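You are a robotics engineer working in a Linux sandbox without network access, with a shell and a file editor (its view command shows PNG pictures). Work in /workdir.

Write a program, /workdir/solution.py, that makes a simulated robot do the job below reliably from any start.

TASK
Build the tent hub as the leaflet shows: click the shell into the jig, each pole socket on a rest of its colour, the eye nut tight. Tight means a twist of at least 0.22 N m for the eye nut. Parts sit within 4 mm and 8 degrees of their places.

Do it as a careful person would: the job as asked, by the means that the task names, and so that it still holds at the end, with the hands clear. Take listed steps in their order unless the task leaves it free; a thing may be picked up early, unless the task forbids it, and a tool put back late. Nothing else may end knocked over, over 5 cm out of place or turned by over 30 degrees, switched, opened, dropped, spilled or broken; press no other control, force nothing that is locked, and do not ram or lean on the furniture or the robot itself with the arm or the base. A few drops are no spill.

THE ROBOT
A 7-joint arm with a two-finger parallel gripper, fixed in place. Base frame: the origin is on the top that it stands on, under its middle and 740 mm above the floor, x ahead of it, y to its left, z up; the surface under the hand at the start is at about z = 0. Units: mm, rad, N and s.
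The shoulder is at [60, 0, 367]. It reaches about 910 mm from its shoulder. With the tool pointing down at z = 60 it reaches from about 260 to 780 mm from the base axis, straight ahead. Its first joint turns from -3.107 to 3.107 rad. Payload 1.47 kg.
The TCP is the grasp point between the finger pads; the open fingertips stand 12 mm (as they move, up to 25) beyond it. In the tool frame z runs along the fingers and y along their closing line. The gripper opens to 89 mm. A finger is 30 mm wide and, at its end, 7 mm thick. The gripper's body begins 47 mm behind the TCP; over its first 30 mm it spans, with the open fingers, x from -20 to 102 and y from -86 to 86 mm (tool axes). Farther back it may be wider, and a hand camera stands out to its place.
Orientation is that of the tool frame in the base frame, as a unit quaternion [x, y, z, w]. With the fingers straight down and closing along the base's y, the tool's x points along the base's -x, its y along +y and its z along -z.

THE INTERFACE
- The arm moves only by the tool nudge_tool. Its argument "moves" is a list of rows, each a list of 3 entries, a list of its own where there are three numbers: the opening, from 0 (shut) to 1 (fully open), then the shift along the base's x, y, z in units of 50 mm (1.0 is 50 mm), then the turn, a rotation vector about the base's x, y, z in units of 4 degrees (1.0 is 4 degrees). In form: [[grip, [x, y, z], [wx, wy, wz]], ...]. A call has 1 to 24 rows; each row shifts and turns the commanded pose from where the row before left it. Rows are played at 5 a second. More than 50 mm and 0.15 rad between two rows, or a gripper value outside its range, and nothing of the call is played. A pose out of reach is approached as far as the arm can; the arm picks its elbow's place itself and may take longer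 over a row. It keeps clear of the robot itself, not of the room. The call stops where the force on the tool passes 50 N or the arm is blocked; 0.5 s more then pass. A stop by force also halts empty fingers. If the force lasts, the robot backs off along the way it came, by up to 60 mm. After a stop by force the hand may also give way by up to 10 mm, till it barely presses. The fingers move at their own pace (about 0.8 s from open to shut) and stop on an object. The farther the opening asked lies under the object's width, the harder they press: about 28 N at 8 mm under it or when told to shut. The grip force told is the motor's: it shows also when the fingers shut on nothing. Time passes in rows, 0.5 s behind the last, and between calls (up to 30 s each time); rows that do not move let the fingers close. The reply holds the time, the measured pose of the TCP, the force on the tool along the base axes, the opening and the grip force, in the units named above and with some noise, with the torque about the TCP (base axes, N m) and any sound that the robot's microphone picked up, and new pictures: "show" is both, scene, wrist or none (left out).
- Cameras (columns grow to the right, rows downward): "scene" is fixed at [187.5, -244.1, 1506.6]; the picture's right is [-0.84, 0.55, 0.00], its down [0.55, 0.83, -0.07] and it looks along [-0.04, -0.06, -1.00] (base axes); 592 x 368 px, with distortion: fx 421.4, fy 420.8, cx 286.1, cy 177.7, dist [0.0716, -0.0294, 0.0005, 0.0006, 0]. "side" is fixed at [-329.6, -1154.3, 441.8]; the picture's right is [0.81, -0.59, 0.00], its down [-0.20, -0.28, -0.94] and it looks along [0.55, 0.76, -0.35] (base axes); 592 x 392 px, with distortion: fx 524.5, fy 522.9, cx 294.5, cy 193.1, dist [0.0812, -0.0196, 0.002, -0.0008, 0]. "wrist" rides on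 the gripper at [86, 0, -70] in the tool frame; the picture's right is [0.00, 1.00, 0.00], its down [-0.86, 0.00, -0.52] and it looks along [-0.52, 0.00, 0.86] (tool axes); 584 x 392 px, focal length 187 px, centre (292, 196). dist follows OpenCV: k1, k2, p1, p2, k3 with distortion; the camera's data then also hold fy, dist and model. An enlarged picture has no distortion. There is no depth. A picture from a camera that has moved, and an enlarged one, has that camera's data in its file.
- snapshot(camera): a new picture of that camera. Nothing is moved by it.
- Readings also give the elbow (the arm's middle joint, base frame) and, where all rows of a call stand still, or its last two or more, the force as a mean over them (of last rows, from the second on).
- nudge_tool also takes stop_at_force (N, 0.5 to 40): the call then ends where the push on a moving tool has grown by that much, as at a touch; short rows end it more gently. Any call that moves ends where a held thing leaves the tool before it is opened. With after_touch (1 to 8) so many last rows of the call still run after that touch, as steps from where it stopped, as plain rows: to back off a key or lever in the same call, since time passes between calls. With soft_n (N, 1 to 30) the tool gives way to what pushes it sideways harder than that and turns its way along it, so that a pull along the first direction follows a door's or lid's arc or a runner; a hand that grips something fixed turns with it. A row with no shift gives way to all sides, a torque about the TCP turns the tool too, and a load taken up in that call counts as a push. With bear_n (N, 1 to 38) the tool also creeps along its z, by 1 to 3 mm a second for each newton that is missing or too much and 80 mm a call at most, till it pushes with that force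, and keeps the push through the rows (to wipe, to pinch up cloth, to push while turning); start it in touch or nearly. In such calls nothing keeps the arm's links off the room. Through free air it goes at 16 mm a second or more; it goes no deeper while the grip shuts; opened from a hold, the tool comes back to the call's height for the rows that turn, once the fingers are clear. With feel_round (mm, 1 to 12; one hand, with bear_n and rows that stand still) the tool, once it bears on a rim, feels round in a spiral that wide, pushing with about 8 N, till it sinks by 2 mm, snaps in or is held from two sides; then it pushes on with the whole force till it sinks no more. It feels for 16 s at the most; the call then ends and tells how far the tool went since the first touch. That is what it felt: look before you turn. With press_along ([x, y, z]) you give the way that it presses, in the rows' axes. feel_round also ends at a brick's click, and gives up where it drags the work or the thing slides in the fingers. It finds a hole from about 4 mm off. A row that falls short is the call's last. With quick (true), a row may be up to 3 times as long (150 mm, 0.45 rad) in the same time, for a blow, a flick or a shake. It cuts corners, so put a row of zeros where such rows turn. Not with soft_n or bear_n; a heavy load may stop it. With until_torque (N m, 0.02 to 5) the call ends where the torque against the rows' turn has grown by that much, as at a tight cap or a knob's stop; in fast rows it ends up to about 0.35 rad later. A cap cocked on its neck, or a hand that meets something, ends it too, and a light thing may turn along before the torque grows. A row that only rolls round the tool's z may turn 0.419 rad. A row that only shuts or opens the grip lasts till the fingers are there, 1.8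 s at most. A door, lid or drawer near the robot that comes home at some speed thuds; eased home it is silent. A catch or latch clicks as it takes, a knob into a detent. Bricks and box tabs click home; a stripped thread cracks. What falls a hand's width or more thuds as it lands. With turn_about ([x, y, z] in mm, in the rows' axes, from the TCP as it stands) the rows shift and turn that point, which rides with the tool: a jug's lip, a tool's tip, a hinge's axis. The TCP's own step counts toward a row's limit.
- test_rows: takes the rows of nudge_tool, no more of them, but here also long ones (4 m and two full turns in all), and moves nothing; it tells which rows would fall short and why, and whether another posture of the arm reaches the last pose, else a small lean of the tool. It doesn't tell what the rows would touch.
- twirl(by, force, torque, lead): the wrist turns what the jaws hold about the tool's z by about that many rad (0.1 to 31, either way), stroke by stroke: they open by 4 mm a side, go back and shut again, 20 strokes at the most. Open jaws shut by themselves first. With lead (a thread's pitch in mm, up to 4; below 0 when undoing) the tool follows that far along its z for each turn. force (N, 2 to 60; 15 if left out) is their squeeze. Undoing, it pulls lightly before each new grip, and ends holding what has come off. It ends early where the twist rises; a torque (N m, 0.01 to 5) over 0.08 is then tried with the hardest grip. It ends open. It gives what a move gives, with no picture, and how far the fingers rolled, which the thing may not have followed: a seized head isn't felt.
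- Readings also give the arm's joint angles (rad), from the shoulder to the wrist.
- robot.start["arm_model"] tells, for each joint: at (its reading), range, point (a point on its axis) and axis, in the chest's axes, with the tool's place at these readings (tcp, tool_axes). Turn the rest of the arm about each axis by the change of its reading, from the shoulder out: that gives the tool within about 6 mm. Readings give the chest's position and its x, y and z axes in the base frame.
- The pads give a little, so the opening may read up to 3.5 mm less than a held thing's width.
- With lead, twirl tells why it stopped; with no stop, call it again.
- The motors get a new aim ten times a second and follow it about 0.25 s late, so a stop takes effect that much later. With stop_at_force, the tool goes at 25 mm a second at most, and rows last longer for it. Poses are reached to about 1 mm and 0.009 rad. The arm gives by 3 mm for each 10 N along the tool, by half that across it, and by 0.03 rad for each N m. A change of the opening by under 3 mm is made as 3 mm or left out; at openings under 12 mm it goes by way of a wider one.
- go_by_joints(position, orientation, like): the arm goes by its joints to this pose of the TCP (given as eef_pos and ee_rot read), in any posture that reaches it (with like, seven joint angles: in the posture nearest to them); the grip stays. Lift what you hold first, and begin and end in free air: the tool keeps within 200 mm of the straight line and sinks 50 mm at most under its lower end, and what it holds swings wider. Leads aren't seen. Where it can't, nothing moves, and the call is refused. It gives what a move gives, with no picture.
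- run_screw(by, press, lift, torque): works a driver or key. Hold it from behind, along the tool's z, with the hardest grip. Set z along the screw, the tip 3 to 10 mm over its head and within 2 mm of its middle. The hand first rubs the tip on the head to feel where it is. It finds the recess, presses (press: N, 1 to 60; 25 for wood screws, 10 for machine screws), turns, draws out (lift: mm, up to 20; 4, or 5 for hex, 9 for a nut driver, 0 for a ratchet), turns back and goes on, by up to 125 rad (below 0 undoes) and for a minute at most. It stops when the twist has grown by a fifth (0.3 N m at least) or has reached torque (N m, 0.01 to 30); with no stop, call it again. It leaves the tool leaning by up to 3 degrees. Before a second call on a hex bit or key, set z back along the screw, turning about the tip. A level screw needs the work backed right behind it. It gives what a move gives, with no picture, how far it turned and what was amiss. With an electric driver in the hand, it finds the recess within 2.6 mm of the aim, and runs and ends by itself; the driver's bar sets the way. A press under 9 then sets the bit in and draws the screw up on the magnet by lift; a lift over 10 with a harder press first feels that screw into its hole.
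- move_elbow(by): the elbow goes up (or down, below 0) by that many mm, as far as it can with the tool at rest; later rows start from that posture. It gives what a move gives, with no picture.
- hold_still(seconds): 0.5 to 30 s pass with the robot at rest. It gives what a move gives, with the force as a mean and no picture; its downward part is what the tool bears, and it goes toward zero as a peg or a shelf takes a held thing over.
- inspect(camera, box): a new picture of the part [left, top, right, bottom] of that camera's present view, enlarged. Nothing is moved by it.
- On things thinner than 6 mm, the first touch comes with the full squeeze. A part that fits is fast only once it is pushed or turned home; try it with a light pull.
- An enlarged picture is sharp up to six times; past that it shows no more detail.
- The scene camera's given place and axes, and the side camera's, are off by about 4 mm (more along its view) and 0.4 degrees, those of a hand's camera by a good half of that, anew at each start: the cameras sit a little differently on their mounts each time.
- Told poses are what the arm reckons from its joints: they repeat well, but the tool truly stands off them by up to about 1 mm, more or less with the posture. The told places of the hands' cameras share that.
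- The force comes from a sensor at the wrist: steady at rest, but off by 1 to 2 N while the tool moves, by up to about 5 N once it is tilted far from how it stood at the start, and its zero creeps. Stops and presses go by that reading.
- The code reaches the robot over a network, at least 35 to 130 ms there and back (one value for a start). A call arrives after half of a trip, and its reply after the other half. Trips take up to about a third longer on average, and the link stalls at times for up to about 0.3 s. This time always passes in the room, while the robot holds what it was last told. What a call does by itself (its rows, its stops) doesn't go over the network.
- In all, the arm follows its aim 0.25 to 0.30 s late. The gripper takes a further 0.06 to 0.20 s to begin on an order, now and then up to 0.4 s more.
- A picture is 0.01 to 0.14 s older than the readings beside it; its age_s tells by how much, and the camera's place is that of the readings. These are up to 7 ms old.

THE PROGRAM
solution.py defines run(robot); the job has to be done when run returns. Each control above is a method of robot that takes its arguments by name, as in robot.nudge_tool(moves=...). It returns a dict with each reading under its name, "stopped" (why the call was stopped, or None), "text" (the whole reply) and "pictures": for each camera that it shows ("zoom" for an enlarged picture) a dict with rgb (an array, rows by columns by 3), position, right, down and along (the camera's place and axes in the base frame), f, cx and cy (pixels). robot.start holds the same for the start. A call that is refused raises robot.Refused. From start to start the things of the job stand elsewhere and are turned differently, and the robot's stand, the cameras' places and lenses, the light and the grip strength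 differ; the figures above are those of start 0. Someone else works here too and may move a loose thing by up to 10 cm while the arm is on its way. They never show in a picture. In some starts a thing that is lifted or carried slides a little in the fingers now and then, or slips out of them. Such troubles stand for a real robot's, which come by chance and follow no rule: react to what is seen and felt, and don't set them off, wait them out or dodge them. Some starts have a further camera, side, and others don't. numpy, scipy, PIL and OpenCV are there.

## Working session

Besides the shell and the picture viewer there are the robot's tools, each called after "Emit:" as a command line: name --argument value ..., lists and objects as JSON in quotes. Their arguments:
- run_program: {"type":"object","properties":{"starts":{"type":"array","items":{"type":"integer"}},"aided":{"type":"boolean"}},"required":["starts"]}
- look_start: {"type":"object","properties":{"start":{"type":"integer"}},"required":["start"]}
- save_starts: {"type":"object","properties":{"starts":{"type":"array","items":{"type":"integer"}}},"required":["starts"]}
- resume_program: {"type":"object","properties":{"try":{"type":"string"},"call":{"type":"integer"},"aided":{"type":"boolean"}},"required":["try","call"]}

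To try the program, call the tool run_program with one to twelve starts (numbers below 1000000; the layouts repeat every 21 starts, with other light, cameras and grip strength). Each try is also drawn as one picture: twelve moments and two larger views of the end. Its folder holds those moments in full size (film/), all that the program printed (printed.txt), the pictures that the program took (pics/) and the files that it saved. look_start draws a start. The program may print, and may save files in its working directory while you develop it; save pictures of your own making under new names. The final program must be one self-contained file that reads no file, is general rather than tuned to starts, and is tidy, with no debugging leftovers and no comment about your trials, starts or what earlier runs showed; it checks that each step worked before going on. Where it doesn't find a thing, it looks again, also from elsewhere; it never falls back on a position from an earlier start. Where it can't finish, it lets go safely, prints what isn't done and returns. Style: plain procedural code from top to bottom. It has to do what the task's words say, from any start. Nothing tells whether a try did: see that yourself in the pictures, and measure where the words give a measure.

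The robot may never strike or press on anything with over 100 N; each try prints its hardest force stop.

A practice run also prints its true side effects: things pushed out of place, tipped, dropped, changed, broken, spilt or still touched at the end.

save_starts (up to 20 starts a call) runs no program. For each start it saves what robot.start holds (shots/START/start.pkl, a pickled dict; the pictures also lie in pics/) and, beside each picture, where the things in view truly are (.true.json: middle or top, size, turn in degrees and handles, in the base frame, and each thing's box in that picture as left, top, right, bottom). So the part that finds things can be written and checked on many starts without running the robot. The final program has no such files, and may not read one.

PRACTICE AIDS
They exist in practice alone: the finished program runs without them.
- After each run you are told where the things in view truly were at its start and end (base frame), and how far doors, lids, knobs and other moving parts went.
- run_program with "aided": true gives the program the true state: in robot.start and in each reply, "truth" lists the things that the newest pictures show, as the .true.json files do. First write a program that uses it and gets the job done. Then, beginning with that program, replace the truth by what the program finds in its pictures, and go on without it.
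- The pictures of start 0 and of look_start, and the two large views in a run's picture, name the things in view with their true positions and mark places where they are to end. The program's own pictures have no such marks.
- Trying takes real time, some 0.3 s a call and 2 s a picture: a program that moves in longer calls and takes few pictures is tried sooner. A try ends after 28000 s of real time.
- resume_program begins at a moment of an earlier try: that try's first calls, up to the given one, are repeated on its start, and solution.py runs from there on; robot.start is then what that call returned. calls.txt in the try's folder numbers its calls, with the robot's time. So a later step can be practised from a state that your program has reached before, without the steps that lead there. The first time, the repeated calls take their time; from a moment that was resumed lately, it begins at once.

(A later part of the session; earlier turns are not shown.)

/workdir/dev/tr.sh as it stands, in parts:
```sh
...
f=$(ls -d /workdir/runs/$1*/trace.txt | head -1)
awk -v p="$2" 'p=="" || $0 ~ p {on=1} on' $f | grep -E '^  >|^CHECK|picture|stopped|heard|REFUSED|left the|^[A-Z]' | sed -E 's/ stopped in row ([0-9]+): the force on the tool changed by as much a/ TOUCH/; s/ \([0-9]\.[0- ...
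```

```bash
cd /workdir/dev; cat p1_geom.py p2_shapes.py
```

```text
from itertools import product

import cv2
import numpy as np
from scipy.ndimage import map_coordinates
from scipy.spatial import ConvexHull
from scipy.spatial.transform import Rotation

X, Y, Z = np.eye(3)
DEG = np.pi / 180


# ---------------------------------------------------------------- poses (4 x 4, mm)

def frame(place=(0, 0, 0), turn=(0, 0, 0)):
    pose = np.eye(4)
    pose[:3, :3] = Rotation.from_rotvec(turn).as_matrix()
    pose[:3, 3] = place
    return pose


def inv(pose):
    return np.linalg.inv(pose)


def put(pose, points):
    return np.asarray(points, float) @ pose[:3, :3].T + pose[:3, 3]


def unit(v):
    return v / (np.linalg.norm(v, axis=-1, keepdims=True) + 1e-12)


def moved(pose, shift=(0, 0, 0), turn=(0, 0, 0)):
    """The pose shifted, and turned about its own origin, along the base axes."""
    result = frame(pose[:3, 3] + shift, turn)
    result[:3, :3] = result[:3, :3] @ pose[:3, :3]
    return result


def gap(start, end):
    """The shift and the rotation vector from one pose to another."""
    return end[:3, 3] - start[:3, 3], Rotation.from_matrix(end[:3, :3] @ start[:3, :3].T).as_rotvec()


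def heading(v):
    return np.arctan2(v[1], v[0])


def around(angle):
    angle = np.asarray(angle, float)
    return np.stack([np.cos(angle), np.sin(angle), 0 * angle], -1)


# ---------------------------------------------------------------- shapes: lists of convex solids

def solid(points, **curves):
    hull = ConvexHull(points)
    return dict(faces=np.unique(hull.equations.round(5), axis=0), corners=hull.points[hull.vertices], **curves)


def block(points):
    hull = ConvexHull(points)
    lines = [hull.points[np.intersect1d(hull.simplices[i], hull.simplices[j])]
             for i, others in enumerate(hull.neighbors) for j in others
             if i < j and hull.equations[i, :3] @ hull.equations[j, :3] < 0.9]
    return solid(points, lines=lines)


def box(xs, ys, zs, pose=np.eye(4)):
    return block(put(pose, [(x, y, z) for x in xs for y in ys for z in zs]))


def prism(half, zs, angle):
    """An upright prism, mirrored about its x axis and turned by the angle."""
    return block(put(frame(turn=angle * Z), [(x, s * y, z) for x, y in half for s in (-1, 1) for z in zs]))


def tube(radius, low, high, hole=0):
    rim = radius * around(np.arange(24) * 15 * DEG)
    rims = [(r, z) for r in (radius, hole) if r for z in (low, high)]
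    return solid(np.vstack([rim + low * Z, rim + high * Z]), rims=rims, side=(radius, low, high))


def ball(radius, z):
    points = [np.cos(a) * around(b) + np.sin(a) * Z for a in np.arange(-75, 76, 30) * DEG for b in np.arange(8) * 45 * DEG]
    return solid(radius * np.array(points) + z * Z, ball=(radius, z))


def hoop(radius, wire, z):
    rim = (radius + wire) * around(np.arange(12) * 30 * DEG)[:, [0, 2, 1]] + z * Z
    return solid(np.vstack([rim - wire * Y, rim + wire * Y]), hoop=(radius, wire, z))


def depth(shape, points):
    """How far the points lie outside the shape (below 0: inside)."""
    return np.min([(points @ s['faces'][:, :3].T + s['faces'][:, 3]).max(-1) for s in shape], axis=0)


def hidden(shape, points, eye):
    """Which points the shape hides from the eye."""
    result = np.zeros(len(points), bool)
    for s in shape:
        if 'hoop' in s:
            continue
        near = points @ s['faces'][:, :3].T + s['faces'][:, 3] + 0.15
        rate = (eye - points) @ s['faces'][:, :3].T + 1e-9
        cross = -near / rate
        result |= np.where(rate < 0, cross, 0).max(1).clip(0) < np.where(rate > 0, cross, 1).min(1).clip(None, 1)
    return result


def outline(shape, eye, step):
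    """Points and directions along the edges and contours that the eye sees, in the shape's axes."""
    points, ways = [], []

    def line(a, b):
        count = int(np.linalg.norm(b - a) / step)
        points.append(a + np.outer((np.arange(count) + 0.5) / max(count, 1), b - a))
        ways.append(np.tile(unit(b - a), (count, 1)))

    def circle(radius, u, v):
        angles = np.linspace(0, 2 * np.pi, max(8, int(2 * np.pi * radius / step)), endpoint=False)[:, None]
        return radius * (np.cos(angles) * u + np.sin(angles) * v), np.cos(angles) * v - np.sin(angles) * u

    for s in shape:
        for a, b in s.get('lines', []):
            line(a, b)
        for radius, z in s.get('rims', []):
            rim, way = circle(radius, X, Y)
            points.append(rim + z * Z)
            ways.append(way)
        for centre, u, v in s.get('ovals', []):
            rim, way = circle(np.linalg.norm(u), unit(u), v / np.linalg.norm(u))
            points.append(rim + centre)
            ways.append(unit(way))
        if 'side' in s and np.hypot(*eye[:2]) > 1.5 * s['side'][0]:
            radius, low, high = s['side']
            for sign in (-1, 1):
                foot = radius * around(heading(eye) + sign * np.arccos(radius / np.hypot(*eye[:2])))
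                line(foot + low * Z, foot + high * Z)
        if 'ball' in s:
            radius, z = s['ball']
            sight = unit(eye - z * Z)
            u = unit(np.cross(sight, Z))
            rim, way = circle(radius, u, np.cross(sight, u))
            points.append(rim + z * Z)
            ways.append(way)
        if 'hoop' in s:
            radius, wire, z = s['hoop']
            rim, way = circle(radius, X, Z)
            for sign in (-1, 1):
                points.append(rim + z * Z + sign * wire * unit(np.cross(way, eye - rim - z * Z)))
                ways.append(way)
    points, ways = np.vstack(points), np.vstack(ways)
    seen = ~hidden(shape, points, eye)
    return points[seen], ways[seen]


# ---------------------------------------------------------------- the things of the job

SIXTHS = np.arange(6) * 60 * DEG


def jig_shape():
    rim = 124 * around((np.arange(24) + 0.5) * 15 * DEG)
    shape = [block(np.vstack([rim, rim + 12 * Z]))]
    recess = 17.9 * around((np.arange(7) + 0.5) * 60 * DEG) + 12 * Z
    shape[0]['lines'] += [recess[i:i + 2] for i in range(6)]
    prong = [(15.4, 16.3), (9.8, 16.3), (9.8, 24), (12.4, 28.4), (15.4, 28.4)]
    for angle in SIXTHS:
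        turn = frame(turn=angle * Z)
        shape.append(box((98.3, 110.2), (-15.4, 15.4), (12, 16.3), turn))
        shape += [block(put(turn, [(x, side * y, z) for x in (98.3, 110.2) for y, z in prong])) for side in (-1, 1)]
    return shape


def shell_shape():
    shape = [tube(17, 0, 10), tube(47.6, 10, 14), tube(6.9, 14, 49.5), tube(4, 49.5, 65.5)]
    for angle in SIXTHS + 30 * DEG:
        shape.append(prism([(35.9, 14), (43.8, 18.5), (47.2, 6.6)], (14, 32), angle))
        shape.append(prism([(19.8, 0), (35.6, 9.1)], (14, 29.2), angle))
    return shape


def leaflet_shape():
    """The leaning panel with its round drawings, its prop, and the wall behind it."""
    lean = frame(2 * Z, -29.7 * DEG * X)
    panel = box((-210.5, 210.5), (0, 3), (0, 304), lean)
    panel['lines'] = [line for line in panel['lines'] if put(inv(lean), line)[:, 1].max() < 1]
    panel['ovals'] = [(put(lean, [x, 0, z]), wide * X, high * lean[:3, 2]) for x, z, wide, high in (
        (-151, 228, 45.5, 32.5), (-50.5, 219.5, 42.5, 30), (-50.5, 235, 16, 14), (50.5, 211, 27.5, 23),
        (151, 219.5, 42.5, 30), (-151.5, 127, 35.5, 25), (-101.5, 50, 51, 36.5), (101, 47.5, 34.5, 34.5))]
    return [panel, solid([(x, y, z) for x in (-210, 210) for y, z in ((8, 0), (193, 0), (150, 255))]),
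            solid(list(product((-500, 500), (200, 300), (0, 700))))]


def board_shape():
    pegs = [box((x - 1.5, x + 1.5), (y - 3, y + 3), (8, 17))
            for y in (-17, 39) for nest in np.arange(-2.5, 3) * 41 for x in (nest - 11.2, nest + 11.2)]
    return [box((-122, 122), (-56, 56), (0, 8))] + pegs


def spots(radius, z):
    return radius * around(np.arange(12) * 30 * DEG + 0.2) + z * Z


def model(shape, painted, size, repeat=0, lying=np.eye(4)):
    """A thing's shape, points that show its colour, its radius, the turn after which it looks
    the same (0: any), and its pose when it lies on the table at the origin."""
    return dict(shape=shape, painted=painted, size=size, repeat=repeat * DEG, lying=lying)


SOCKET = model([tube(8.7, -16.7, 49, 5.5), tube(5, -40.2, -16.7), ball(9, -40.2)],
               5 * around(np.arange(12) * 1.1) + np.outer(np.linspace(-10, 44, 12), Z), 49, 360, frame(9 * Z, 90 * DEG * Y))
MODELS = {
    'jig': model(jig_shape(), spots(80, 12), 124, 60),
    'leaflet': model(leaflet_shape(), np.zeros((0, 3)), 260, 360),
    'socket rest': model(board_shape(), np.array([(x, y, 8) for x in (-105, -35, 35, 105) for y in (-40, 0, 48)]), 134, 180),
    'shell': model(shell_shape(), spots(30, 25), 48, 60),
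    'cover': model([tube(48.1, 0, 3.7), tube(19, 3.7, 17.2, 7.5)], spots(36, 4), 48),
    'buffer ring': model([tube(18, 0, 16.3, 7.5)], spots(13, 16), 18),
    'red socket': SOCKET,
    'blue socket': SOCKET,
    'washer': model([tube(14.9, 0, 7.7, 4.5)], spots(10, 8), 15),
    'eye nut': model([tube(12, 0, 15), hoop(15.4, 4, 32)], spots(15.4, 0)[:, [0, 2, 1]] + 32 * Z, 27, 360,
                     frame([0, 25, 15], 104 * DEG * X)),
    'stand': model([box((-141, 137), (-130, 222), (68, 101)), tube(110, 0, 68), box((-10, 125), (-65, 65), (101, 400)),
                    box((-140, -60), (130, 210), (101, 1200))], np.zeros((0, 3)), 260),
}


def corners_of(name):
    return np.vstack([np.vstack([s['corners'], s['corners'].mean(0)]) for s in MODELS[name]['shape']])


def fingertip(width):
    """How far the fingertips stand beyond the TCP at this opening."""
    return np.sqrt(55 ** 2 - (width / 2 - 9) ** 2) - 29.7


def hand_shape(width):
    """The camera, the body, its plug, the flange, and three pieces for each finger."""
    tip, inner = fingertip(width), width / 2
    shape = [box((75, 108), (-14, 14), (-103, -66)),
             block([(s * x, t * y, z) for s in (-1, 1) for t in (-1, 1) for x, y, z in ((22, 52, -43), (39, 47, -150))]),
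             box((-59, -30), (-16, 16), (-128, -84)), box((-42, 42), (-50, 50), (-200, -150))]
    for side in (-1, 1):
        shape += [box((-15.5, 15.5), (side * inner, side * (inner + 7)), (tip - 46, tip)),
                  box((-10, 10), (side * (inner + 7), side * (inner + 13)), (tip - 56, tip - 12)),
                  block([(x, side * y, z) for x in (-10, 10) for y, z in (
                      (inner + 8, tip - 41), (inner + 18, tip - 43), (inner + 50, tip - 75), (inner + 5, tip - 70),
                      (50, -100))])]
    return shape
```

```bash
cd /workdir/dev; cat p3_vision.py; ls ../runs | tail -12
```

```text
# ---------------------------------------------------------------- finding things in pictures

def axes_of(picture):
    pose = frame(picture['position'])
    pose[:3, :3] = Rotation.from_matrix(np.array([picture[k] for k in ('right', 'down', 'along')]).T).as_matrix()
    return pose


def view_of(picture, pose, screens=()):
    """A picture with its camera's pose and the (shape, pose) pairs that may hide things in it."""
    rgb = cv2.GaussianBlur(picture['rgb'].astype(np.float32), (0, 0), 0.8)
    return dict(rgb=rgb, tone=np.sqrt(rgb / 255), pose=pose, f=picture['f'], screens=list(screens),
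                centre=np.array([picture['cx'], picture['cy']]) - 0.5, size=np.array(rgb.shape[1::-1]))


def project(view, points):
    local = put(inv(view['pose']), points)
    return view['centre'] + view['f'] * local[..., :2] / np.maximum(local[..., 2:], 1)


def pixel_size(view, point):
    return max(put(inv(view['pose']), point)[2], 30) / view['f']


def sample(image, pixels, border=cv2.BORDER_CONSTANT):
    pixels = np.asarray(pixels, np.float32).clip(-9999, 9999)
    return cv2.remap(image, pixels, None, cv2.INTER_LINEAR, borderMode=border)


def in_sight(view, points):
    pixels = project(view, points)
    seen = np.all((pixels > 2) & (pixels < view['size'] - 3), axis=-1)
    for shape, pose in view['screens']:
        seen[seen] = ~hidden(shape, put(inv(pose), points[seen]), put(inv(pose), view['pose'][:3, 3]))
    return seen


def edges_of(view, name, pose, step):
    """A thing's outline in the base frame, where it lies in the picture, and its direction there."""
    points, ways = outline(MODELS[name]['shape'], put(inv(pose), view['pose'][:3, 3]), step)
    points, ahead = put(pose, points), put(pose, points + ways)
    pixels = project(view, points)
    return points, pixels, unit(project(view, ahead) - pixels)


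def tinted(name, rgb):
    """Whether these colours can be those of the thing."""
    red, green, blue = np.moveaxis(rgb + 4, -1, 0)
    grey = np.maximum(red, blue) < 1.5 * np.minimum(red, blue)
    return {'red socket': (red > 1.65 * green) & (green - blue < 0.3 * (red - blue)),
            'blue socket': blue > 1.35 * red,
            'buffer ring': (green > 1.7 * blue) & (red < 1.6 * green),
            'washer': (red > 1.3 * blue) & (green > 1.15 * blue) | (red > 225),
            'jig': (red > 1.3 * blue) & (green > 1.1 * blue) | (blue > 200) & (red > 250),
            'socket rest': (red > 1.3 * blue) & (green > 1.1 * blue) | (blue > 200) & (red > 250),
            'shell': (np.abs(red - blue) < 0.4 * green + 14) & (green < 125)}.get(name, grey)


def edge_field(view, blur):
    """Per pixel, the strength of the edge there times the cosine and sine of twice its angle."""
    key = ('field', round(blur * 2))
    if key not in view:
        scale = max(round(blur * 2) / 2, 1)
        tone = cv2.GaussianBlur(view['tone'], (0, 0), 0.5 * scale)
        gx, gy = (cv2.Sobel(tone, cv2.CV_32F, i, 1 - i, scale=scale / 4) for i in (1, 0))
        tensor = np.dstack([(gy * gy - gx * gx).sum(2), -2 * (gx * gy).sum(2), (gx * gx + gy * gy).sum(2)])
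        tensor = cv2.GaussianBlur(tensor, (0, 0), 0.6 * scale)
        view[key] = tensor[..., :2] / (tensor[..., 2:] + 0.06 ** 2)
    return view[key]


def agreement(view, name, pose, shifts, grain):
    """How well the picture's edges agree with the thing's outline at each shift of the pose."""
    size = MODELS[name]['size']
    points, _, ways = edges_of(view, name, pose, max(size / 12, 2))
    if not len(points):
        return np.zeros(len(shifts))
    keep = np.linspace(0, len(points) - 1, min(len(points), int(40 + size))).astype(int)
    points, (u, v) = points[keep], ways[keep].T
    field = edge_field(view, 0.8 * grain / pixel_size(view, points.mean(0)))
    camera = inv(view['pose'])
    local = put(camera, points).astype(np.float32) + (shifts @ camera[:3, :3].T).astype(np.float32)[:, None]
    found = sample(field, view['centre'].astype(np.float32) + view['f'] * local[..., :2] / np.maximum(local[..., 2:], 1))
    return (found[..., 0] @ (u * u - v * v) + found[..., 1] @ (2 * u * v)) / len(points)


def grid(radius, step):
    line = np.arange(-int(radius / step), int(radius / step) + 1) * step
    points = np.stack(np.meshgrid(line, line, [0.0]), -1).reshape(-1, 3)
    return points[np.linalg.norm(points, axis=1) <= radius]


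def level_attitudes(name, grain):
    """The thing lying on the table at the origin, turned every way."""
    thing = MODELS[name]
    return [frame(turn=turn * Z) @ thing['lying'] for turn in np.arange(0, thing['repeat'] or 1e-6, 1.5 * grain / thing['size'])]


def search(views, name, places, grain, count=1, attitudes=None, facing=None):
    """The best (score, pose) pairs of a thing at one of the places: level or in one of the attitudes,
    and turned any way or facing a point."""
    thing, view, corners = MODELS[name], views[-1], corners_of(name)
    attitudes = attitudes or level_attitudes(name, grain)
    places = places[np.any([in_sight(v, places + 10 * Z) for v in views], axis=0)]
    cell_size = 0.25 * min(v['pose'][2, 3] for v in views)
    cells = np.floor(places[:, 0] / cell_size) * 1000 + np.floor(places[:, 1] / cell_size)
    results = []
    for cell, attitude in product(np.unique(cells), attitudes):
        middle = places[cells == cell].mean(0)
        pose, shifts = moved(attitude, middle), places[cells == cell] - middle
        shifts = shifts[shifts[:, 2] + put(pose, corners)[:, 2].min() > -4]
        if not len(shifts) or facing is not None and unit(facing - middle) @ pose[:3, 1] > -0.5:
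            continue
        if len(thing['painted']):
            colours = sample(view['rgb'], project(view, put(pose, thing['painted'][::2]) + shifts[:, None]))
            shifts = shifts[(tinted(name, colours) & colours.any(-1)).mean(1) > 0.55]
        if len(shifts):
            scores = np.mean([agreement(v, name, pose, shifts, grain) for v in views], axis=0)
            results += [(scores[i], moved(pose, shifts[i])) for i in np.argsort(-scores)[:1 if len(attitudes) > 1 else 8]]
    best = []
    for score, pose in sorted(results, key=lambda result: -result[0]):
        if len(best) < count and all(np.linalg.norm(middle_of(name, pose) - middle_of(name, other)) > 15 for _, other in best):
            best.append((score, pose))
    return best


def middle_of(name, pose):
    return put(pose, inv(MODELS[name]['lying'])[:3, 3] * Z)


def measure(view, name, pose, reach):
    """Match the outline with the nearest edges. Gives, for each point that is in sight, its place,
    the direction across the outline, how far the edge lies that way (mm) and the edge's weight."""
    scale = pixel_size(view, middle_of(name, pose))
    points, pixels, ways = edges_of(view, name, pose, max(1.2, 3 * scale))
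    seen = in_sight(view, points)
    points, pixels, ways = points[seen], pixels[seen], ways[seen]
    if len(points) < 12:
        return np.zeros((0, 3)), np.zeros((0, 3)), np.zeros(0), np.zeros(0)
    across = ways[:, ::-1] * [1, -1]
    span = int(np.clip(reach / scale, 2, 30))
    steps = np.arange(-span - 2, span + 3)
    left, mid, right = (sample(view['tone'], (pixels + a * ways)[:, None] + steps[:, None] * across[:, None],
                               cv2.BORDER_REPLICATE) for a in (-1.5, 0, 1.5))
    profile = (left + mid + right) / 3
    slope = np.linalg.norm(profile[:, 2:] - profile[:, :-2], axis=-1)
    inner = slope[:, 1:-1]
    crooked = np.linalg.norm(right - left, axis=-1)[:, 2:-2]
    strength = (inner >= slope[:, 2:]) * (inner >= slope[:, :-2]) * inner / (inner + crooked + 0.035)
    row, best = np.arange(len(points)), (strength * np.exp(-(steps[2:-2] / span) ** 2)).argmax(1)
    a, b, c = slope[row, best], slope[row, best + 1], slope[row, best + 2]
    offset = steps[2:-2][best] + np.clip(0.5 * (a - c) / (a - 2 * b + c - 1e-9), -0.5, 0.5)
    local = put(inv(view['pose']), points)
    normal = np.column_stack([across, -(across * local[:, :2]).sum(1) / local[:, 2]])
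    length = np.linalg.norm(normal, axis=1)
    normal = normal @ view['pose'][:3, :3].T / length[:, None]
    return points, normal, offset * local[:, 2] / view['f'] / length, strength[row, best]


def solve(slopes, offsets, weights, slack, drift, reach):
    """Robust least squares, with each unknown held to its first value within its slack."""
    step, hold = np.zeros(len(slack)), 1 / np.asarray(slack, float) ** 2
    for _ in range(6):
        w = weights / (1 + ((offsets - slopes @ step) / max(reach / 3, 0.2)) ** 2)
        step = np.linalg.solve(slopes.T @ (slopes * w[:, None]) + np.diag(hold), slopes.T @ (w * offsets) - hold * drift)
    return step


def fit(views, name, pose, slack, reaches=(3, 2, 1.2, 0.8, 0.6)):
    """Refine a pose on the edges in the views. The slack tells how far it may shift (mm) and turn
    (rad) along the three axes. Gives the pose and the share of its outline that the last view shows."""
    drift = np.zeros(6)
    for reach in reaches:
        pivot = middle_of(name, pose)
        points, normals, offsets, weights = map(np.concatenate, zip(*(measure(v, name, pose, reach) for v in views)))
        if not len(points):
            return pose, 0
        slopes = np.hstack([normals, np.cross(points - pivot, normals)])
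        step = solve(slopes, offsets, weights * 300 * len(views) / len(points), slack, drift, reach)
        pose = frame(pivot + step[:3], step[3:]) @ frame(-pivot) @ pose
        drift += step
    return pose, quality(views[-1], name, pose)


def quality(view, name, pose):
    """From 0 to 1: how well the edges and the colour in the view bear out this pose."""
    tolerance = max(0.7, 1.2 * pixel_size(view, middle_of(name, pose)))
    _, _, offsets, weights = measure(view, name, pose, 2 * tolerance)
    painted = put(pose, MODELS[name]['painted'])
    painted = painted[in_sight(view, painted)]
    if not len(offsets):
        return 0
    good = np.mean(weights * np.exp(-(offsets / tolerance) ** 2))
    if len(painted) < 3 or view.get('edges only'):
        return good
    return good if tinted(name, sample(view['rgb'], project(view, painted)[None])).mean() >= 0.5 else 0.6 * good


def calibrate(views, jig):
    """Fit the jig's pose and the error of the camera's mount together, on views from several sides."""
    told, fix, drift = [view['pose'] for view in views], np.eye(4), np.zeros(12)
    for reach in (8, 6, 4, 3, 2, 1.5, 1, 1):
        parts = []
        for view, pose in zip(views, told):
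            view['pose'] = pose @ fix
            points, normals, offsets, weights = measure(view, 'jig', jig, reach)
            axes, eye = view['pose'][:3, :3], view['pose'][:3, 3]
            parts.append((np.hstack([normals, np.cross(points - jig[:3, 3], normals),
                                     -normals @ axes, -np.cross(points - eye, normals) @ axes]), offsets, weights))
        step = solve(*map(np.concatenate, zip(*parts)), [20, 20, 0.01, 1e-5, 1e-5, 0.2] + [3] * 3 + [0.006] * 3, drift, reach)
        jig, fix, drift = moved(jig, step[:3], step[3:6]), fix @ frame(step[6:9], step[9:]), drift + step
    for view, pose in zip(views, told):
        view['pose'] = pose @ fix
    return jig, fix


def share_seen(view, name, pose):
    points = edges_of(view, name, pose, MODELS[name]['size'] / 10)[0]
    return in_sight(view, points).sum() / max(len(points), 1)
022_start1
023_start1
024_start1
025_start1
026_start0
026_start12
026_start3
026_start6
027_start0
027_start12
027_start5
027_start6
```

```bash
cd /workdir; grep -n "CHECKPOINT" runs/027_start6/trace.txt | tail -4; awk '/CHECKPOINT handle eye nut/{n++} n>=2' runs/027_start6/trace.txt | sed -E 's/ stopped in row ([0-9]+): the force on the tool changed by as much a/ TOUCH/' | cut -c1-190 | head -110
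```

```text
269:CHECKPOINT handle cover call 172
296:CHECKPOINT handle washer call 190
322:CHECKPOINT handle eye nut call 207
349:CHECKPOINT handle eye nut call 225
CHECKPOINT handle eye nut call 225
  > plan_pick eye nut seat cost 1.5 [ 439.9 -359.7   46.1] tilt 0.0 yaw 39.8 op 20 (0.2s)
226 nudge 1  t411 [ 426.8 -342.5  107.5] F [0.1, -0.3, 0.9] T 0.04 w 19.6 0.0   
227 go_by   t412 [ 465.6 -367.3  108.9] F [-0.4, -0.2, 0.2] T 0.02 w 19.6 0.1 [-0.58  0.52 -0.14  2.33  0.02 -0.19 -0.57]  
228 go_by   t414 [ 440.9 -358.7  108.3] F [-0.3, 0.0, 0.4] T -0.02 w 19.6 0.0 [-0.76  0.52  0.    2.02 -0.01  0.6  -1.45]  
229 nudge 1  t415 [ 440.6 -358.9  104. ] F [-0.3, 0.3, 0.1] T -0.01 w 19.6 0.1   
230 nudge 1  t416 [ 440.6 -358.8  103.9] F [-0.1, 0.3, 0.1] T -0.01 w 19.6 0.1   mean force: [-0.24, 0.22, 0.05]
231 picture 49 wrist zoom 2.9
  > refit eye nut q 0.49 [ 439.1 -359.1   -0. ] tilt 0.0 yaw 40.7 moved [-0.9  0.6 -0. ] (0.4s)
  > plan_pick eye nut seat cost 1.5 [ 439.1 -359.1   46.1] tilt 0.0 yaw 40.7 op 20 (0.2s)
232 nudge 1  t418 [ 439.7 -358.2  103.8] F [-0.2, 0.4, 0.5] T -0.01 w 19.6 0.1   
233 nudge 4 {'stop_at_force': 6} t420 [ 440.1 -358.5   65.8] F [-0.2, 0.4, 0.4] T -0.01 w 19.6 0.1   
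234 nudge 7 {'stop_at_force': 5} t422 [ 440.1 -358.7   46.6] F [-0.3, 0.1, 0.4] T -0.01 w 19.6 0.1   
235 nudge 1  t424 [ 440.1 -358.6   46.5] F [-0.4, 0.1, 0.4] T -0.01 w 8.0 27.9   mean force: [-0.46, 0.21, 0.42]
236 nudge 4  t425 [ 439.3 -358.2   80.7] F [-0.5, 0.2, -0.9] T -0.01 w 8.0 27.8   
  > pick eye nut seat True (1.1s)
237 go_by   t427 [ 487.7 -148.6  166.3] F [-0.2, -0.1, -0.5] T -0.03 w 8.0 27.8 [-0.35  0.2   0.02  2.31 -0.    0.63 -2.43]  
238 picture 50 wrist zoom 3.5
  > examine_held eye nut True [ 0.  -0.  46.6] change [-0. -0.  0.] turn [-0. -0.  0.] q [0.56 0.57 0.51] (0.1s)
239 nudge 1  t428 [ 488.5 -148.6  165.6] F [-0.3, -0.1, -0.7] T -0.01 w 8.0 28.0   
240 nudge 5 {'stop_at_force': 8} t431 [ 488.  -148.4  120. ] F [-0.3, 0.2, -0.6] T -0.01 w 8.0 27.7   
241 nudge 7 {'stop_at_force': 4} t432 [ 488.  -148.   115.8] F [-0.2, 0.4, 0.6] T 0.0 w 8.0 27.8  TOUCH 
  > set_down left 7.9 part [ 487.3 -148.7   69.3] tilt 0.1 yaw 120.1 target [ 487.4 -149.3   61.4] tilt 0.0 yaw 120.2 (0.0s)
242 nudge 1  t433 [ 488.  -148.   115.8] F [-1.3, 1.0, 2.7] T -0.01 w 8.0 28.2   
243 nudge 24 {'until_torque': 0.15} t438 [ 488.6 -147.9  114.8] F [-0.7, 1.6, 3.5] T 0.02 w 8.0 27.6   
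244 nudge 9 {'until_torque': 0.15} t441 [ 488.5 -147.8  114.4] F [-2.3, 2.9, 1.4] T 0.02 w 8.0 27.8   
245 nudge 3  t442 [ 488.4 -147.8  114.5] F [-1.2, 2.9, -4.9] T -0.04 w 8.0 27.7   
246 nudge 1  t443 [ 488.5 -147.8  114.5] F [-3.9, 3.6, 0.3] T -0.04 w 8.0 28.2   
247 nudge 1  t445 [ 487.7 -147.7  114.8] F [-0.5, 0.0, 0.1] T -0.02 w 51.7 0.1   mean force: [-0.67, 0.28, 0.1]
248 nudge 1  t446 [ 489.2 -148.7  113.7] F [-0.5, 0.1, 0.3] T -0.01 w 51.7 0.0   
249 nudge 23  t451 [ 489.8 -148.1  113.2] F [-0.1, 0.2, 0.0] T -0.02 w 51.7 0.1   
250 nudge 1  t453 [ 489.4 -147.4  113.3] F [-2.0, 2.0, 1.4] T -0.01 w 8.0 27.5   mean force: [-1.03, 0.97, 0.86]
251 nudge 24 {'until_torque': 0.1} t459 [ 489.1 -148.9  112.9] F [-0.9, 0.3, 0.3] T 0.0 w 8.0 27.6   
252 nudge 24 {'until_torque': 0.1} t464 [ 487.6 -148.3  112.4] F [-4.2, -0.1, 1.9] T 0.02 w 8.0 28.3   
253 nudge 1  t466 [ 487.7 -147.9  112.4] F [-0.4, 0.1, 0.1] T -0.02 w 52.0 0.1   mean force: [-0.54, 0.05, 0.15]
254 nudge 1  t467 [ 490.3 -147.9  113.5] F [-0.6, 0.1, 0.2] T -0.01 w 52.0 0.1   
255 nudge 23  t472 [ 490.3 -148.3  113.3] F [-0.1, 0.1, -0.1] T -0.01 w 52.0 0.1   
256 nudge 1  t474 [ 489.5 -147.3  113.6] F [-2.4, 2.7, 1.1] T 0.01 w 8.0 27.9   mean force: [-1.56, 1.48, 0.75]
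257 nudge 24 {'until_torque': 0.1} t479 [ 489.2 -148.9  113.2] F [-2.7, -0.7, 0.3] T 0.03 w 8.0 28.1   
258 nudge 24 {'until_torque': 0.1} t485 [ 487.5 -148.6  112.9] F [-6.8, 0.7, 3.1] T 0.02 w 8.0 28.0   
259 nudge 1  t486 [ 487.7 -148.4  113. ] F [0.0, 0.0, 0.2] T 0.0 w 51.7 0.1   mean force: [-0.22, 0.05, 0.09]
260 nudge 1  t487 [ 490.8 -148.4  112.8] F [-0.3, 0.3, 0.4] T 0.0 w 51.7 0.1   
261 nudge 23  t492 [ 490.7 -148.1  112.9] F [-0.3, 0.4, 0.2] T -0.01 w 51.7 0.2   
262 nudge 1  t494 [ 490.  -146.8  112.7] F [-2.3, 2.5, 1.1] T 0.0 w 8.0 27.6   mean force: [-1.38, 1.45, 0.76]
263 nudge 24 {'until_torque': 0.1} t499 [ 489.7 -149.6  112.4] F [-3.6, -1.9, 1.3] T 0.03 w 8.0 27.8   
264 nudge 24 {'until_torque': 0.1} t505 [ 488.5 -148.8  113. ] F [-6.6, 0.5, 5.7] T 0.03 w 8.0 27.5   heard: pop
265 nudge 1  t507 [ 488.4 -148.5  113.3] F [-0.3, 0.2, 0.1] T -0.01 w 52.0 0.1   mean force: [-0.62, 0.19, 0.2]
266 nudge 1  t508 [ 491.8 -147.9  111. ] F [-0.5, 0.1, -0.1] T -0.01 w 52.0 0.1   
267 nudge 23  t513 [ 491.7 -147.3  111.3] F [-0.4, 0.5, 0.4] T -0.01 w 52.0 0.1   
268 nudge 1  t514 [ 491.6 -147.   111.2] F [-0.8, 1.2, 0.3] T 0.0 w 8.0 28.4   mean force: [-0.71, 0.77, 0.4]
269 nudge 24 {'until_torque': 0.1} t522 [ 490.8 -149.2  110.7] F [-3.0, -2.8, 1.1] T 0.04 w 8.0 28.2   
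270 nudge 24 {'until_torque': 0.1} t527 [ 488.8 -148.3  110.9] F [-7.2, -0.8, 3.9] T 0.03 w 8.0 27.7   
271 nudge 1  t529 [ 488.4 -148.2  111.1] F [-0.2, 0.3, 0.1] T -0.01 w 52.0 0.1   mean force: [-0.47, 0.28, 0.24]
272 nudge 1  t530 [ 493.5 -146.9  111. ] F [-0.1, 0.4, 0.3] T -0.01 w 52.0 0.1   
273 nudge 23  t535 [ 493.8 -147.   110.5] F [-0.1, 0.3, 0.1] T -0.01 w 52.0 0.0   
274 nudge 1  t537 [ 493.8 -146.4  109.9] F [-1.4, 1.9, 0.0] T -0.01 w 8.0 27.7   mean force: [-0.72, 0.93, 0.16]
275 nudge 24 {'until_torque': 0.1} t546 [ 492.5 -150.2  110.3] F [-3.0, -5.4, 0.1] T 0.05 w 8.0 27.6   
276 nudge 24 {'until_torque': 0.1} t551 [ 489.2 -148.4  110.6] F [-8.6, -1.7, 4.1] T 0.04 w 8.0 28.5   
277 nudge 1  t553 [ 489.  -148.4  110.8] F [-0.1, 0.5, 0.1] T 0.0 w 52.4 0.1   mean force: [-0.64, 0.17, 0.29]
278 nudge 1  t554 [ 496.2 -145.9  109.6] F [-0.2, 0.0, 0.5] T 0.0 w 52.4 0.0   
279 nudge 23  t559 [ 496.2 -146.2  109.7] F [-0.4, 0.2, 0.1] T 0.0 w 52.4 0.2   
280 nudge 1  t560 [ 495.8 -145.7  109.4] F [-1.3, 2.0, 0.3] T -0.01 w 8.0 27.7   mean force: [-0.89, 1.21, 0.24]
281 nudge 24 {'until_torque': 0.1} t569 [ 494.7 -151.   109.6] F [-1.5, -1.8, 0.2] T 0.01 w 8.0 28.2  stopped in row 22: the torque grew by the amount asked; the  
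282 nudge 1  t570 [ 494.6 -151.1  109.5] F [-1.0, -1.3, 0.3] T 0.03 w 8.0 28.9   
283 nudge 1  t571 [ 494.7 -151.4  109.4] F [-1.4, -1.3, 0.7] T 0.03 w 8.0 28.0   
284 nudge 1  t572 [ 494.5 -151.6  109.3] F [-2.1, -2.1, 0.6] T 0.04 w 8.0 28.7   
285 nudge 1  t573 [ 494.6 -151.5  109.4] F [-1.5, -2.0, 0.6] T 0.04 w 8.0 27.9   
286 nudge 1  t573 [ 494.4 -151.6  109.4] F [-1.2, -2.0, 0.2] T 0.05 w 8.0 27.3   
287 nudge 1  t574 [ 494.3 -151.7  109.4] F [-1.8, -1.9, 0.9] T 0.05 w 8.0 28.1   
288 nudge 1  t575 [ 494.2 -151.7  109.4] F [-1.9, -2.3, 0.3] T 0.02 w 8.0 27.8   
289 nudge 1  t576 [ 494.  -151.6  109.5] F [-1.3, -2.2, 0.3] T 0.03 w 8.0 27.9   
290 nudge 1  t577 [ 494.  -151.8  109.4] F [-2.1, -2.1, 0.6] T 0.05 w 8.0 28.2   
291 nudge 1  t578 [ 493.8 -152.   109.4] F [-1.7, -3.3, 0.8] T 0.05 w 8.0 27.5   
292 nudge 1  t578 [ 493.7 -152.1  109.5] F [-1.7, -3.1, 0.7] T 0.05 w 8.0 28.5   
293 nudge 1  t579 [ 493.6 -152.4  109.4] F [-2.3, -2.3, 0.9] T 0.06 w 8.0 27.6   
294 nudge 1  t580 [ 493.6 -152.   109.5] F [-1.4, -2.8, 0.5] T 0.04 w 8.0 27.7   
295 nudge 1  t581 [ 493.4 -152.3  109.5] F [-1.4, -3.0, -0.1] T 0.04 w 8.0 27.6   
296 nudge 1  t582 [ 493.6 -152.4  109.4] F [-1.7, -2.0, 0.2] T 0.05 w 8.0 28.0   
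297 nudge 1  t583 [ 493.5 -152.4  109.5] F [-1.9, -2.6, 0.6] T 0.05 w 8.0 27.4   
298 nudge 1  t584 [ 492.8 -152.6  109.4] F [-1.6, -3.7, 0.4] T 0.06 w 8.0 27.6   
299 nudge 1  t584 [ 492.3 -152.8  109.3] F [-2.3, -3.3, 1.3] T 0.05 w 8.0 27.6   
300 nudge 1  t585 [ 492.6 -152.6  109.4] F [-2.0, -2.3, 0.4] T 0.05 w 8.0 28.0   
301 nudge 1  t586 [ 492.4 -152.7  109.4] F [-1.6, -3.2, 0.3] T 0.05 w 8.0 27.7   
302 nudge 1  t587 [ 492.6 -152.7  109.4] F [-1.9, -1.8, 0.8] T 0.05 w 8.0 27.3   
303 nudge 1  t588 [ 492.6 -152.6  109.4] F [-2.1, -2.9, 0.3] T 0.05 w 8.0 27.7   
304 nudge 1  t588 [ 492.4 -153.   109.3] F [-2.5, -2.7, 0.9] T 0.04 w 8.0 27.9   
305 nudge 1  t589 [ 492.6 -152.8  109.4] F [-2.7, -2.7, 1.1] T 0.05 w 8.0 28.0   
306 nudge 1  t590 [ 492.2 -152.9  109.4] F [-1.5, -3.2, 0.8] T 0.04 w 8.0 27.8   
307 nudge 1  t591 [ 491.8 -152.9  109.4] F [-1.7, -3.3, 0.5] T 0.05 w 8.0 28.0   
308 nudge 1  t592 [ 492.  -153.1  109.3] F [-3.0, -3.3, 1.4] T 0.06 w 8.0 28.2   
309 nudge 1  t593 [ 491.9 -153.1  109.3] F [-2.3, -3.8, 1.3] T 0.06 w 8.0 28.1   
310 nudge 1  t594 [ 491.7 -153.1  109.3] F [-2.4, -3.4, 1.0] T 0.06 w 8.0 27.4   
311 nudge 1  t594 [ 491.4 -153.1  109.3] F [-2.6, -3.5, 1.4] T 0.05 w 8.0 28.2   
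312 nudge 1  t596 [ 491.6 -152.7  109.2] F [-0.3, 0.3, 0.5] T -0.01 w 52.0 0.1   mean force: [-0.44, 0.15, 0.32]
313 nudge 1  t597 [ 491.9 -146.4  111.5] F [-0.3, 0.2, 0.4] T -0.01 w 52.0 0.1   
314 nudge 23  t602 [ 492.3 -145.6  111.3] F [-0.5, 0.3, 0.0] T 0.0 w 52.0 0.1   
315 nudge 1  t604 [ 490.3 -146.4  110.4] F [-3.1, -0.5, 1.0] T 0.0 w 8.0 28.0   mean force: [-1.75, -0.05, 0.6]
316 nudge 24 {'until_torque': 0.1} t609 [ 490.6 -146.9  110. ] F [-3.4, -1.7, 0.4] T 0.03 w 8.0 27.9   
317 nudge 24 {'until_torque': 0.1} t615 [ 490.1 -148.2  109.7] F [-4.0, -2.3, 0.6] T 0.03 w 8.0 27.4   
318 nudge 1  t616 [ 490.3 -148.1  109.7] F [-0.6, -0.1, 0.2] T -0.01 w 52.0 0.1   mean force: [-0.88, 0.1, 0.29]
319 nudge 1  t617 [ 492.5 -145.5  111.6] F [-0.2, 0.3, 0.2] T 0.0 w 52.0 0.1   
320 nudge 23  t622 [ 492.3 -145.5  110.7] F [-0.3, 0.3, 0.1] T -0.01 w 52.0 0.1   
321 nudge 1  t624 [ 491.  -146.1  110.5] F [-2.7, -0.3, 0.8] T -0.01 w 8.0 27.9   mean force: [-1.42, -0.14, 0.59]
322 nudge 24 {'until_torque': 0.1} t630 [ 491.1 -147.   110.2] F [-1.9, -2.2, -0.3] T 0.04 w 8.0 27.7   
323 nudge 24 {'until_torque': 0.1} t635 [ 490.1 -148.1  109.9] F [-5.1, -4.3, 0.8] T 0.04 w 8.0 28.0   
324 nudge 1  t638 [ 489.9 -148.   109.8] F [-0.2, 0.2, 0.2] T -0.01 w 52.0 0.1   mean force: [-0.53, 0.02, 0.14]
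325 nudge 1  t638 [ 493.1 -144.8  110.4] F [0.0, 0.0, 0.4] T -0.01 w 52.0 0.0   
326 nudge 23  t644 [ 492.9 -144.6  110.5] F [0.1, 0.2, 0.5] T -0.01 w 52.0 0.1   
327 nudge 1  t645 [ 490.8 -145.1  109.8] F [-2.7, -0.6, 0.8] T 0.01 w 8.0 28.6   mean force: [-1.5, -0.08, 0.73]
328 nudge 24 {'until_torque': 0.1} t651 [ 491.6 -146.7  109.3] F [-1.3, -3.4, 0.4] T 0.04 w 8.0 27.9   
```

```bash
cd /workdir; awk '/CHECKPOINT handle eye nut/{n++} n>=1' runs/027_start0/trace.txt | sed -E 's/ stopped in row ([0-9]+): the force on the tool changed by as much a/ TOUCH/' | cut -c1-190 | head -90
```

```text
CHECKPOINT handle eye nut call 350
  > plan_pick eye nut shift cost 4.0 [ 373.7 -513.7   25.7] tilt 0.0 yaw -100.5 op 50.8 (0.3s)
351 go_by   t601 [ 375.  -513.9   83. ] F [0.2, -0.6, -0.2] T 0.0 w 37.6 0.0 [-1.    0.78 -0.02  1.64  0.03  0.72  0.71]  
352 nudge 1  t602 [ 374.6 -513.8   83.1] F [0.1, -0.5, -0.1] T -0.01 w 50.9 0.1   mean force: [0.03, -0.42, -0.05]
353 picture 77 wrist zoom 2.7
  > refit eye nut q 0.61 [ 369.8 -544.8   14.8] tilt 76.2 yaw 78.7 moved [ 1.7 -0.6  0. ] (0.4s)
  > plan_pick eye nut shift cost 4.2 [ 375.9 -514.3   25.7] tilt 0.0 yaw -101.3 op 50.8 (0.3s)
354 nudge 1  t604 [ 376.6 -514.    83.2] F [0.2, -0.6, 0.3] T -0.01 w 50.9 0.1   
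355 nudge 4 {'stop_at_force': 6} t606 [ 376.7 -514.    45.6] F [0.0, -0.4, 0.1] T 0.0 w 50.9 0.0   
356 nudge 7 {'stop_at_force': 5} t608 [ 377.  -514.    25.1] F [-0.1, -0.6, 0.2] T 0.0 w 50.9 0.0   
357 nudge 1  t610 [ 377.1 -514.1   25.3] F [0.1, -0.3, 0.7] T 0.0 w 38.8 28.3   mean force: [0.05, -0.42, 0.38]
358 nudge 4  t611 [ 376.5 -513.2   60. ] F [-0.1, -0.1, -0.9] T 0.0 w 38.8 28.2   
  > pick eye nut shift True (1.2s)
359 go_by   t613 [ -10.4 -577.5   83. ] F [0.2, -0.8, -0.7] T -0.01 w 38.8 27.9 [-1.65  0.72 -0.04  1.76  0.05  0.66 -0.14]  
360 picture 78 wrist zoom 3.9
  > examine_held eye nut True [31.   0.2 10.8] change [0.1 0.2 0.1] turn [0.  0.  0.1] q [0.69 0.7  0.7 ] (0.1s)
361 nudge 1  t614 [  -9.7 -577.7   83. ] F [0.1, -0.5, -0.8] T -0.01 w 38.8 27.7   
362 nudge 5 {'stop_at_force': 8} t617 [  -9.2 -577.9   37.5] F [0.5, -0.5, -0.5] T 0.0 w 38.8 27.7   
363 nudge 7 {'stop_at_force': 4} t619 [  -9.2 -578.1   25.4] F [0.2, -0.7, 0.2] T 0.0 w 38.8 27.8  TOUCH 
  > set_down left 0.0 part [ -10.2 -609.6   15. ] tilt 76.0 yaw 90.0 target [ -10.1 -609.3   15. ] tilt 76.0 yaw 90.0 (0.0s)
364 nudge 1  t620 [  -9.1 -577.7   25.2] F [0.1, -0.4, 0.2] T -0.01 w 46.4 0.1   mean force: [0.1, -0.55, 0.16]
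365 nudge 5  t622 [  -8.9 -577.1   83.3] F [0.2, -0.5, 0.1] T -0.01 w 46.4 0.1   
  > plan_pick eye nut stand cost 6.8 [ -10.1 -569.4   27.9] tilt 56.0 yaw -90.1 op 50.8 (0.7s)
CHECKPOINT handle eye nut call 365
  > plan_pick eye nut stand cost 6.8 [ -10.1 -569.4   27.9] tilt 56.0 yaw -90.1 op 50.8 (0.7s)
366 go_by   t625 [ -29.2 -602.    84.6] F [0.0, -0.5, 0.3] T -0.01 w 46.4 0.1 [-1.78  0.7   0.05  2.06 -0.03 -0.1  -0.17]  
367 go_by   t627 [  -9.  -568.7   85.8] F [-0.2, -0.2, 0.2] T 0.02 w 46.7 0.0 [-1.86  0.91  0.09  2.27 -0.17 -1.   -0.1 ]  
368 nudge 1  t628 [  -8.9 -568.8   85.7] F [0.2, -0.2, 0.0] T -0.03 w 50.5 0.1   mean force: [-0.05, -0.28, 0.02]
369 picture 79 wrist zoom 2.9
  > refit eye nut q 0.53 [ -11.9 -609.7   15. ] tilt 76.0 yaw 87.7 moved [-1.7 -0.1 -0. ] (0.3s)
  > plan_pick eye nut stand cost 6.8 [ -10.2 -569.6   27.9] tilt 56.0 yaw -92.4 op 50.8 (0.7s)
370 nudge 1  t630 [ -10.  -568.8   85.8] F [0.2, -0.4, 0.0] T -0.03 w 50.5 0.0   
371 nudge 4 {'stop_at_force': 6} t632 [  -9.1 -568.7   47.8] F [0.2, -0.2, 0.1] T -0.02 w 50.5 0.1   
372 nudge 7 {'stop_at_force': 5} t634 [  -9.4 -569.8   28. ] F [0.4, -0.1, 0.0] T -0.05 w 50.5 0.0   
373 nudge 1  t636 [  -9.7 -569.4   28. ] F [0.2, -0.2, -0.1] T -0.01 w 38.8 27.3   mean force: [0.13, -0.28, 0.01]
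374 nudge 4  t638 [  -9.8 -568.9   62.9] F [0.2, -0.2, -0.3] T -0.03 w 38.8 27.5   
  > pick eye nut stand True (2.0s)
375 nudge 2  t639 [  -9.3 -568.6   92.2] F [-0.2, -0.3, -0.9] T 0.01 w 38.8 27.8   
376 go_by   t642 [  19.3 -624.5   95.3] F [-0.1, -0.6, -0.8] T -0.01 w 38.4 26.8 [-1.6   0.74 -0.02  1.73 -0.17  0.5  -0.33]  
377 go_by   t644 [  52.2 -551.7   97. ] F [-0.1, -0.5, -1.0] T -0.05 w 38.4 27.3 [-1.33  1.17 -0.18  0.95 -0.21  1.65 -0.54]  
378 picture 80 wrist zoom 3.7
  > examine_held eye nut True [11.5  0.2 40.6] change [0.1 0.1 0.1] turn [-0. -0.  0.] q [0.55 0.57 0.54] (0.1s)
379 nudge 1  t645 [  52.2 -551.6   96.7] F [-0.1, -0.6, -0.9] T -0.05 w 38.4 27.1   
380 nudge 5 {'stop_at_force': 8} t647 [  52.4 -551.    50.8] F [-0.3, -0.6, -0.7] T -0.06 w 38.4 27.3   
381 nudge 7 {'stop_at_force': 4} t650 [  52.9 -551.7   38.9] F [0.0, -0.3, 0.2] T -0.05 w 38.4 27.6  TOUCH 
  > set_down left -0.1 part [  40.1 -538.1    1.1] tilt 6.2 yaw -139.8 target [  39.8 -537.7    1.3] tilt 6.0 yaw -140.0 (0.0s)
382 nudge 1  t651 [  52.9 -551.7   38.9] F [-0.2, -0.5, 0.0] T -0.05 w 47.1 0.1   mean force: [-0.13, -0.43, -0.03]
383 nudge 5  t652 [  53.1 -551.4   96.7] F [-0.2, -0.3, -0.2] T -0.03 w 47.1 0.1   
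  > plan_pick eye nut seat cost 1.5 [  40.1 -538.1   46.1] tilt 0.0 yaw -139.8 op 20 (0.2s)
CHECKPOINT handle eye nut call 383
  > plan_pick eye nut seat cost 1.5 [  40.1 -538.1   46.1] tilt 0.0 yaw -139.8 op 20 (0.2s)
384 nudge 1  t654 [  52.7 -550.6  110.9] F [-0.1, -0.5, -0.3] T -0.03 w 20.5 0.1   
385 go_by   t656 [  41.4 -537.6  111.5] F [0.0, -0.7, -0.2] T 0.0 w 20.5 0.2 [-1.57  0.55 -0.04  1.96  0.04  0.63  0.82]  
386 nudge 1  t657 [  41.3 -537.6  103.9] F [0.4, -0.4, 0.2] T 0.01 w 20.5 0.1   
387 nudge 1  t658 [  40.8 -537.6  103.8] F [0.3, -0.5, 0.2] T 0.0 w 20.5 0.1   mean force: [0.12, -0.5, 0.02]
388 picture 81 wrist zoom 3.0
  > refit eye nut q 0.45 [  38.7 -537.2   -0. ] tilt 0.0 yaw -148.1 moved [-1.3  0.9 -0. ] (0.3s)
  > plan_pick eye nut seat cost 1.5 [  38.7 -537.2   46.1] tilt 0.0 yaw -148.1 op 20 (0.2s)
389 nudge 2  t660 [  39.6 -537.   103.8] F [-0.2, -0.9, 0.3] T -0.01 w 20.5 0.3   
390 nudge 4 {'stop_at_force': 6} t662 [  39.8 -537.1   65.6] F [-0.2, -0.6, 0.4] T 0.0 w 20.5 0.0   
391 nudge 7 {'stop_at_force': 5} t664 [  39.8 -536.7   46.4] F [0.2, -0.5, 0.3] T 0.0 w 20.5 0.1   
392 nudge 1  t665 [  39.9 -536.6   46.2] F [0.2, -0.2, 0.1] T 0.01 w 8.0 27.6   mean force: [0.08, -0.39, 0.23]
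393 nudge 4  t666 [  39.7 -536.6   80.9] F [-0.3, -0.1, -0.8] T 0.0 w 8.0 28.1   
  > pick eye nut seat True (1.1s)
394 go_by   t671 [ 240.4 -351.   166.3] F [0.1, -0.6, -0.7] T 0.0 w 8.0 27.9 [-1.18  0.05  0.08  2.51 -0.01  0.58 -2.41]  
395 picture 82 wrist zoom 3.8
  > examine_held eye nut True [ 0.4  0.1 46.4] change [0.  0.1 0. ] turn [-0.  0. -0.] q [0.47 0.53 0.57] (0.1s)
396 nudge 1  t672 [ 240.2 -350.9  165.9] F [0.1, -0.6, -0.7] T 0.0 w 8.0 28.3   
397 nudge 5 {'stop_at_force': 8} t675 [ 240.2 -350.7  119.7] F [0.3, 0.7, -0.7] T 0.0 w 8.0 28.0  TOUCH 
  > set_down left 12.1 part [ 239.6 -350.5   73.5] tilt 0.2 yaw 75.3 target [ 239.5 -351.1   61.4] tilt 0.0 yaw 75.4 (0.0s)
398 nudge 5  t677 [ 240.  -351.1  165.7] F [-0.1, -0.8, -0.8] T 0.0 w 8.0 28.0   heard: pop
399 go_by   t678 [ 240.  -351.1  165.4] F [-0.2, -0.6, -0.9] T 0.0 w 8.0 27.7 [-1.06  0.05 -0.03  2.51  0.    0.58 -2.42]  
400 picture 83 wrist zoom 3.8
  > examine_held eye nut True [ 0.4  0.1 46.4] change [0. 0. 0.] turn [-0.  0. -0.] q [0.46 0.52 0.56] (0.1s)
401 nudge 1  t679 [ 240.  -351.1  165.4] F [-0.3, -0.4, -0.4] T 0.0 w 8.0 27.8   
402 nudge 5 {'stop_at_force': 8} t682 [ 239.7 -350.8  120.7] F [-0.2, -0.3, 0.5] T 0.0 w 8.0 27.4  TOUCH 
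  > set_down left 13.1 part [ 239.1 -350.6   74.5] tilt 0.2 yaw 75.3 target [ 239.5 -351.1   61.4] tilt 0.0 yaw 75.4 (0.0s)
403 nudge 5  t683 [ 240.2 -351.2  165.6] F [0.2, -1.2, -0.9] T -0.01 w 8.0 27.5   
404 go_by   t685 [ 240.4 -351.1  165.3] F [0.1, -0.4, -0.7] T -0.01 w 8.0 28.1 [-1.05  0.05 -0.04  2.51  0.    0.58 -2.42]  
405 picture 84 wrist zoom 3.8
  > examine_held eye nut True [ 0.4  0.2 46.4] change [0.  0.1 0. ] turn [-0.  0. -0.] q [0.47 0.45 0.54] (0.1s)
406 nudge 1  t686 [ 240.4 -351.1  165.3] F [0.1, -0.6, -0.7] T -0.01 w 8.0 28.3   
407 nudge 5 {'stop_at_force': 8} t688 [ 240.7 -351.   124. ] F [-0.1, -0.5, 0.0] T 0.0 w 8.0 28.1  TOUCH 
  > set_down left 16.4 part [ 240.1 -350.9   77.8] tilt 0.1 yaw 75.4 target [ 239.5 -351.1   61.4] tilt 0.0 yaw 75.4 (0.0s)
408 nudge 5  t690 [ 240.  -351.1  166.1] F [0.1, -0.1, -1.0] T 0.0 w 8.0 28.0   
409 nudge 24 {'stop_at_force': 4} t693 [ 240.4 -351.4  124.1] F [-0.2, -1.0, 0.9] T 0.0 w 8.0 27.4  stopped in row 10: the force on the tool changed by as much  
410 nudge 1  t694 [ 240.4 -351.4  124.1] F [0.2, -0.6, 0.3] T 0.0 w 16.3 0.0   mean force: [0.03, -0.57, 0.3]
411 nudge 5  t696 [ 239.9 -350.9  182. ] F [0.3, -0.4, -0.2] T -0.01 w 16.3 0.0   
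412 nudge 2  t697 [ 240.  -350.8  220.1] F [-0.3, -0.1, 0.3] T 0.0 w 16.3 0.1   
```

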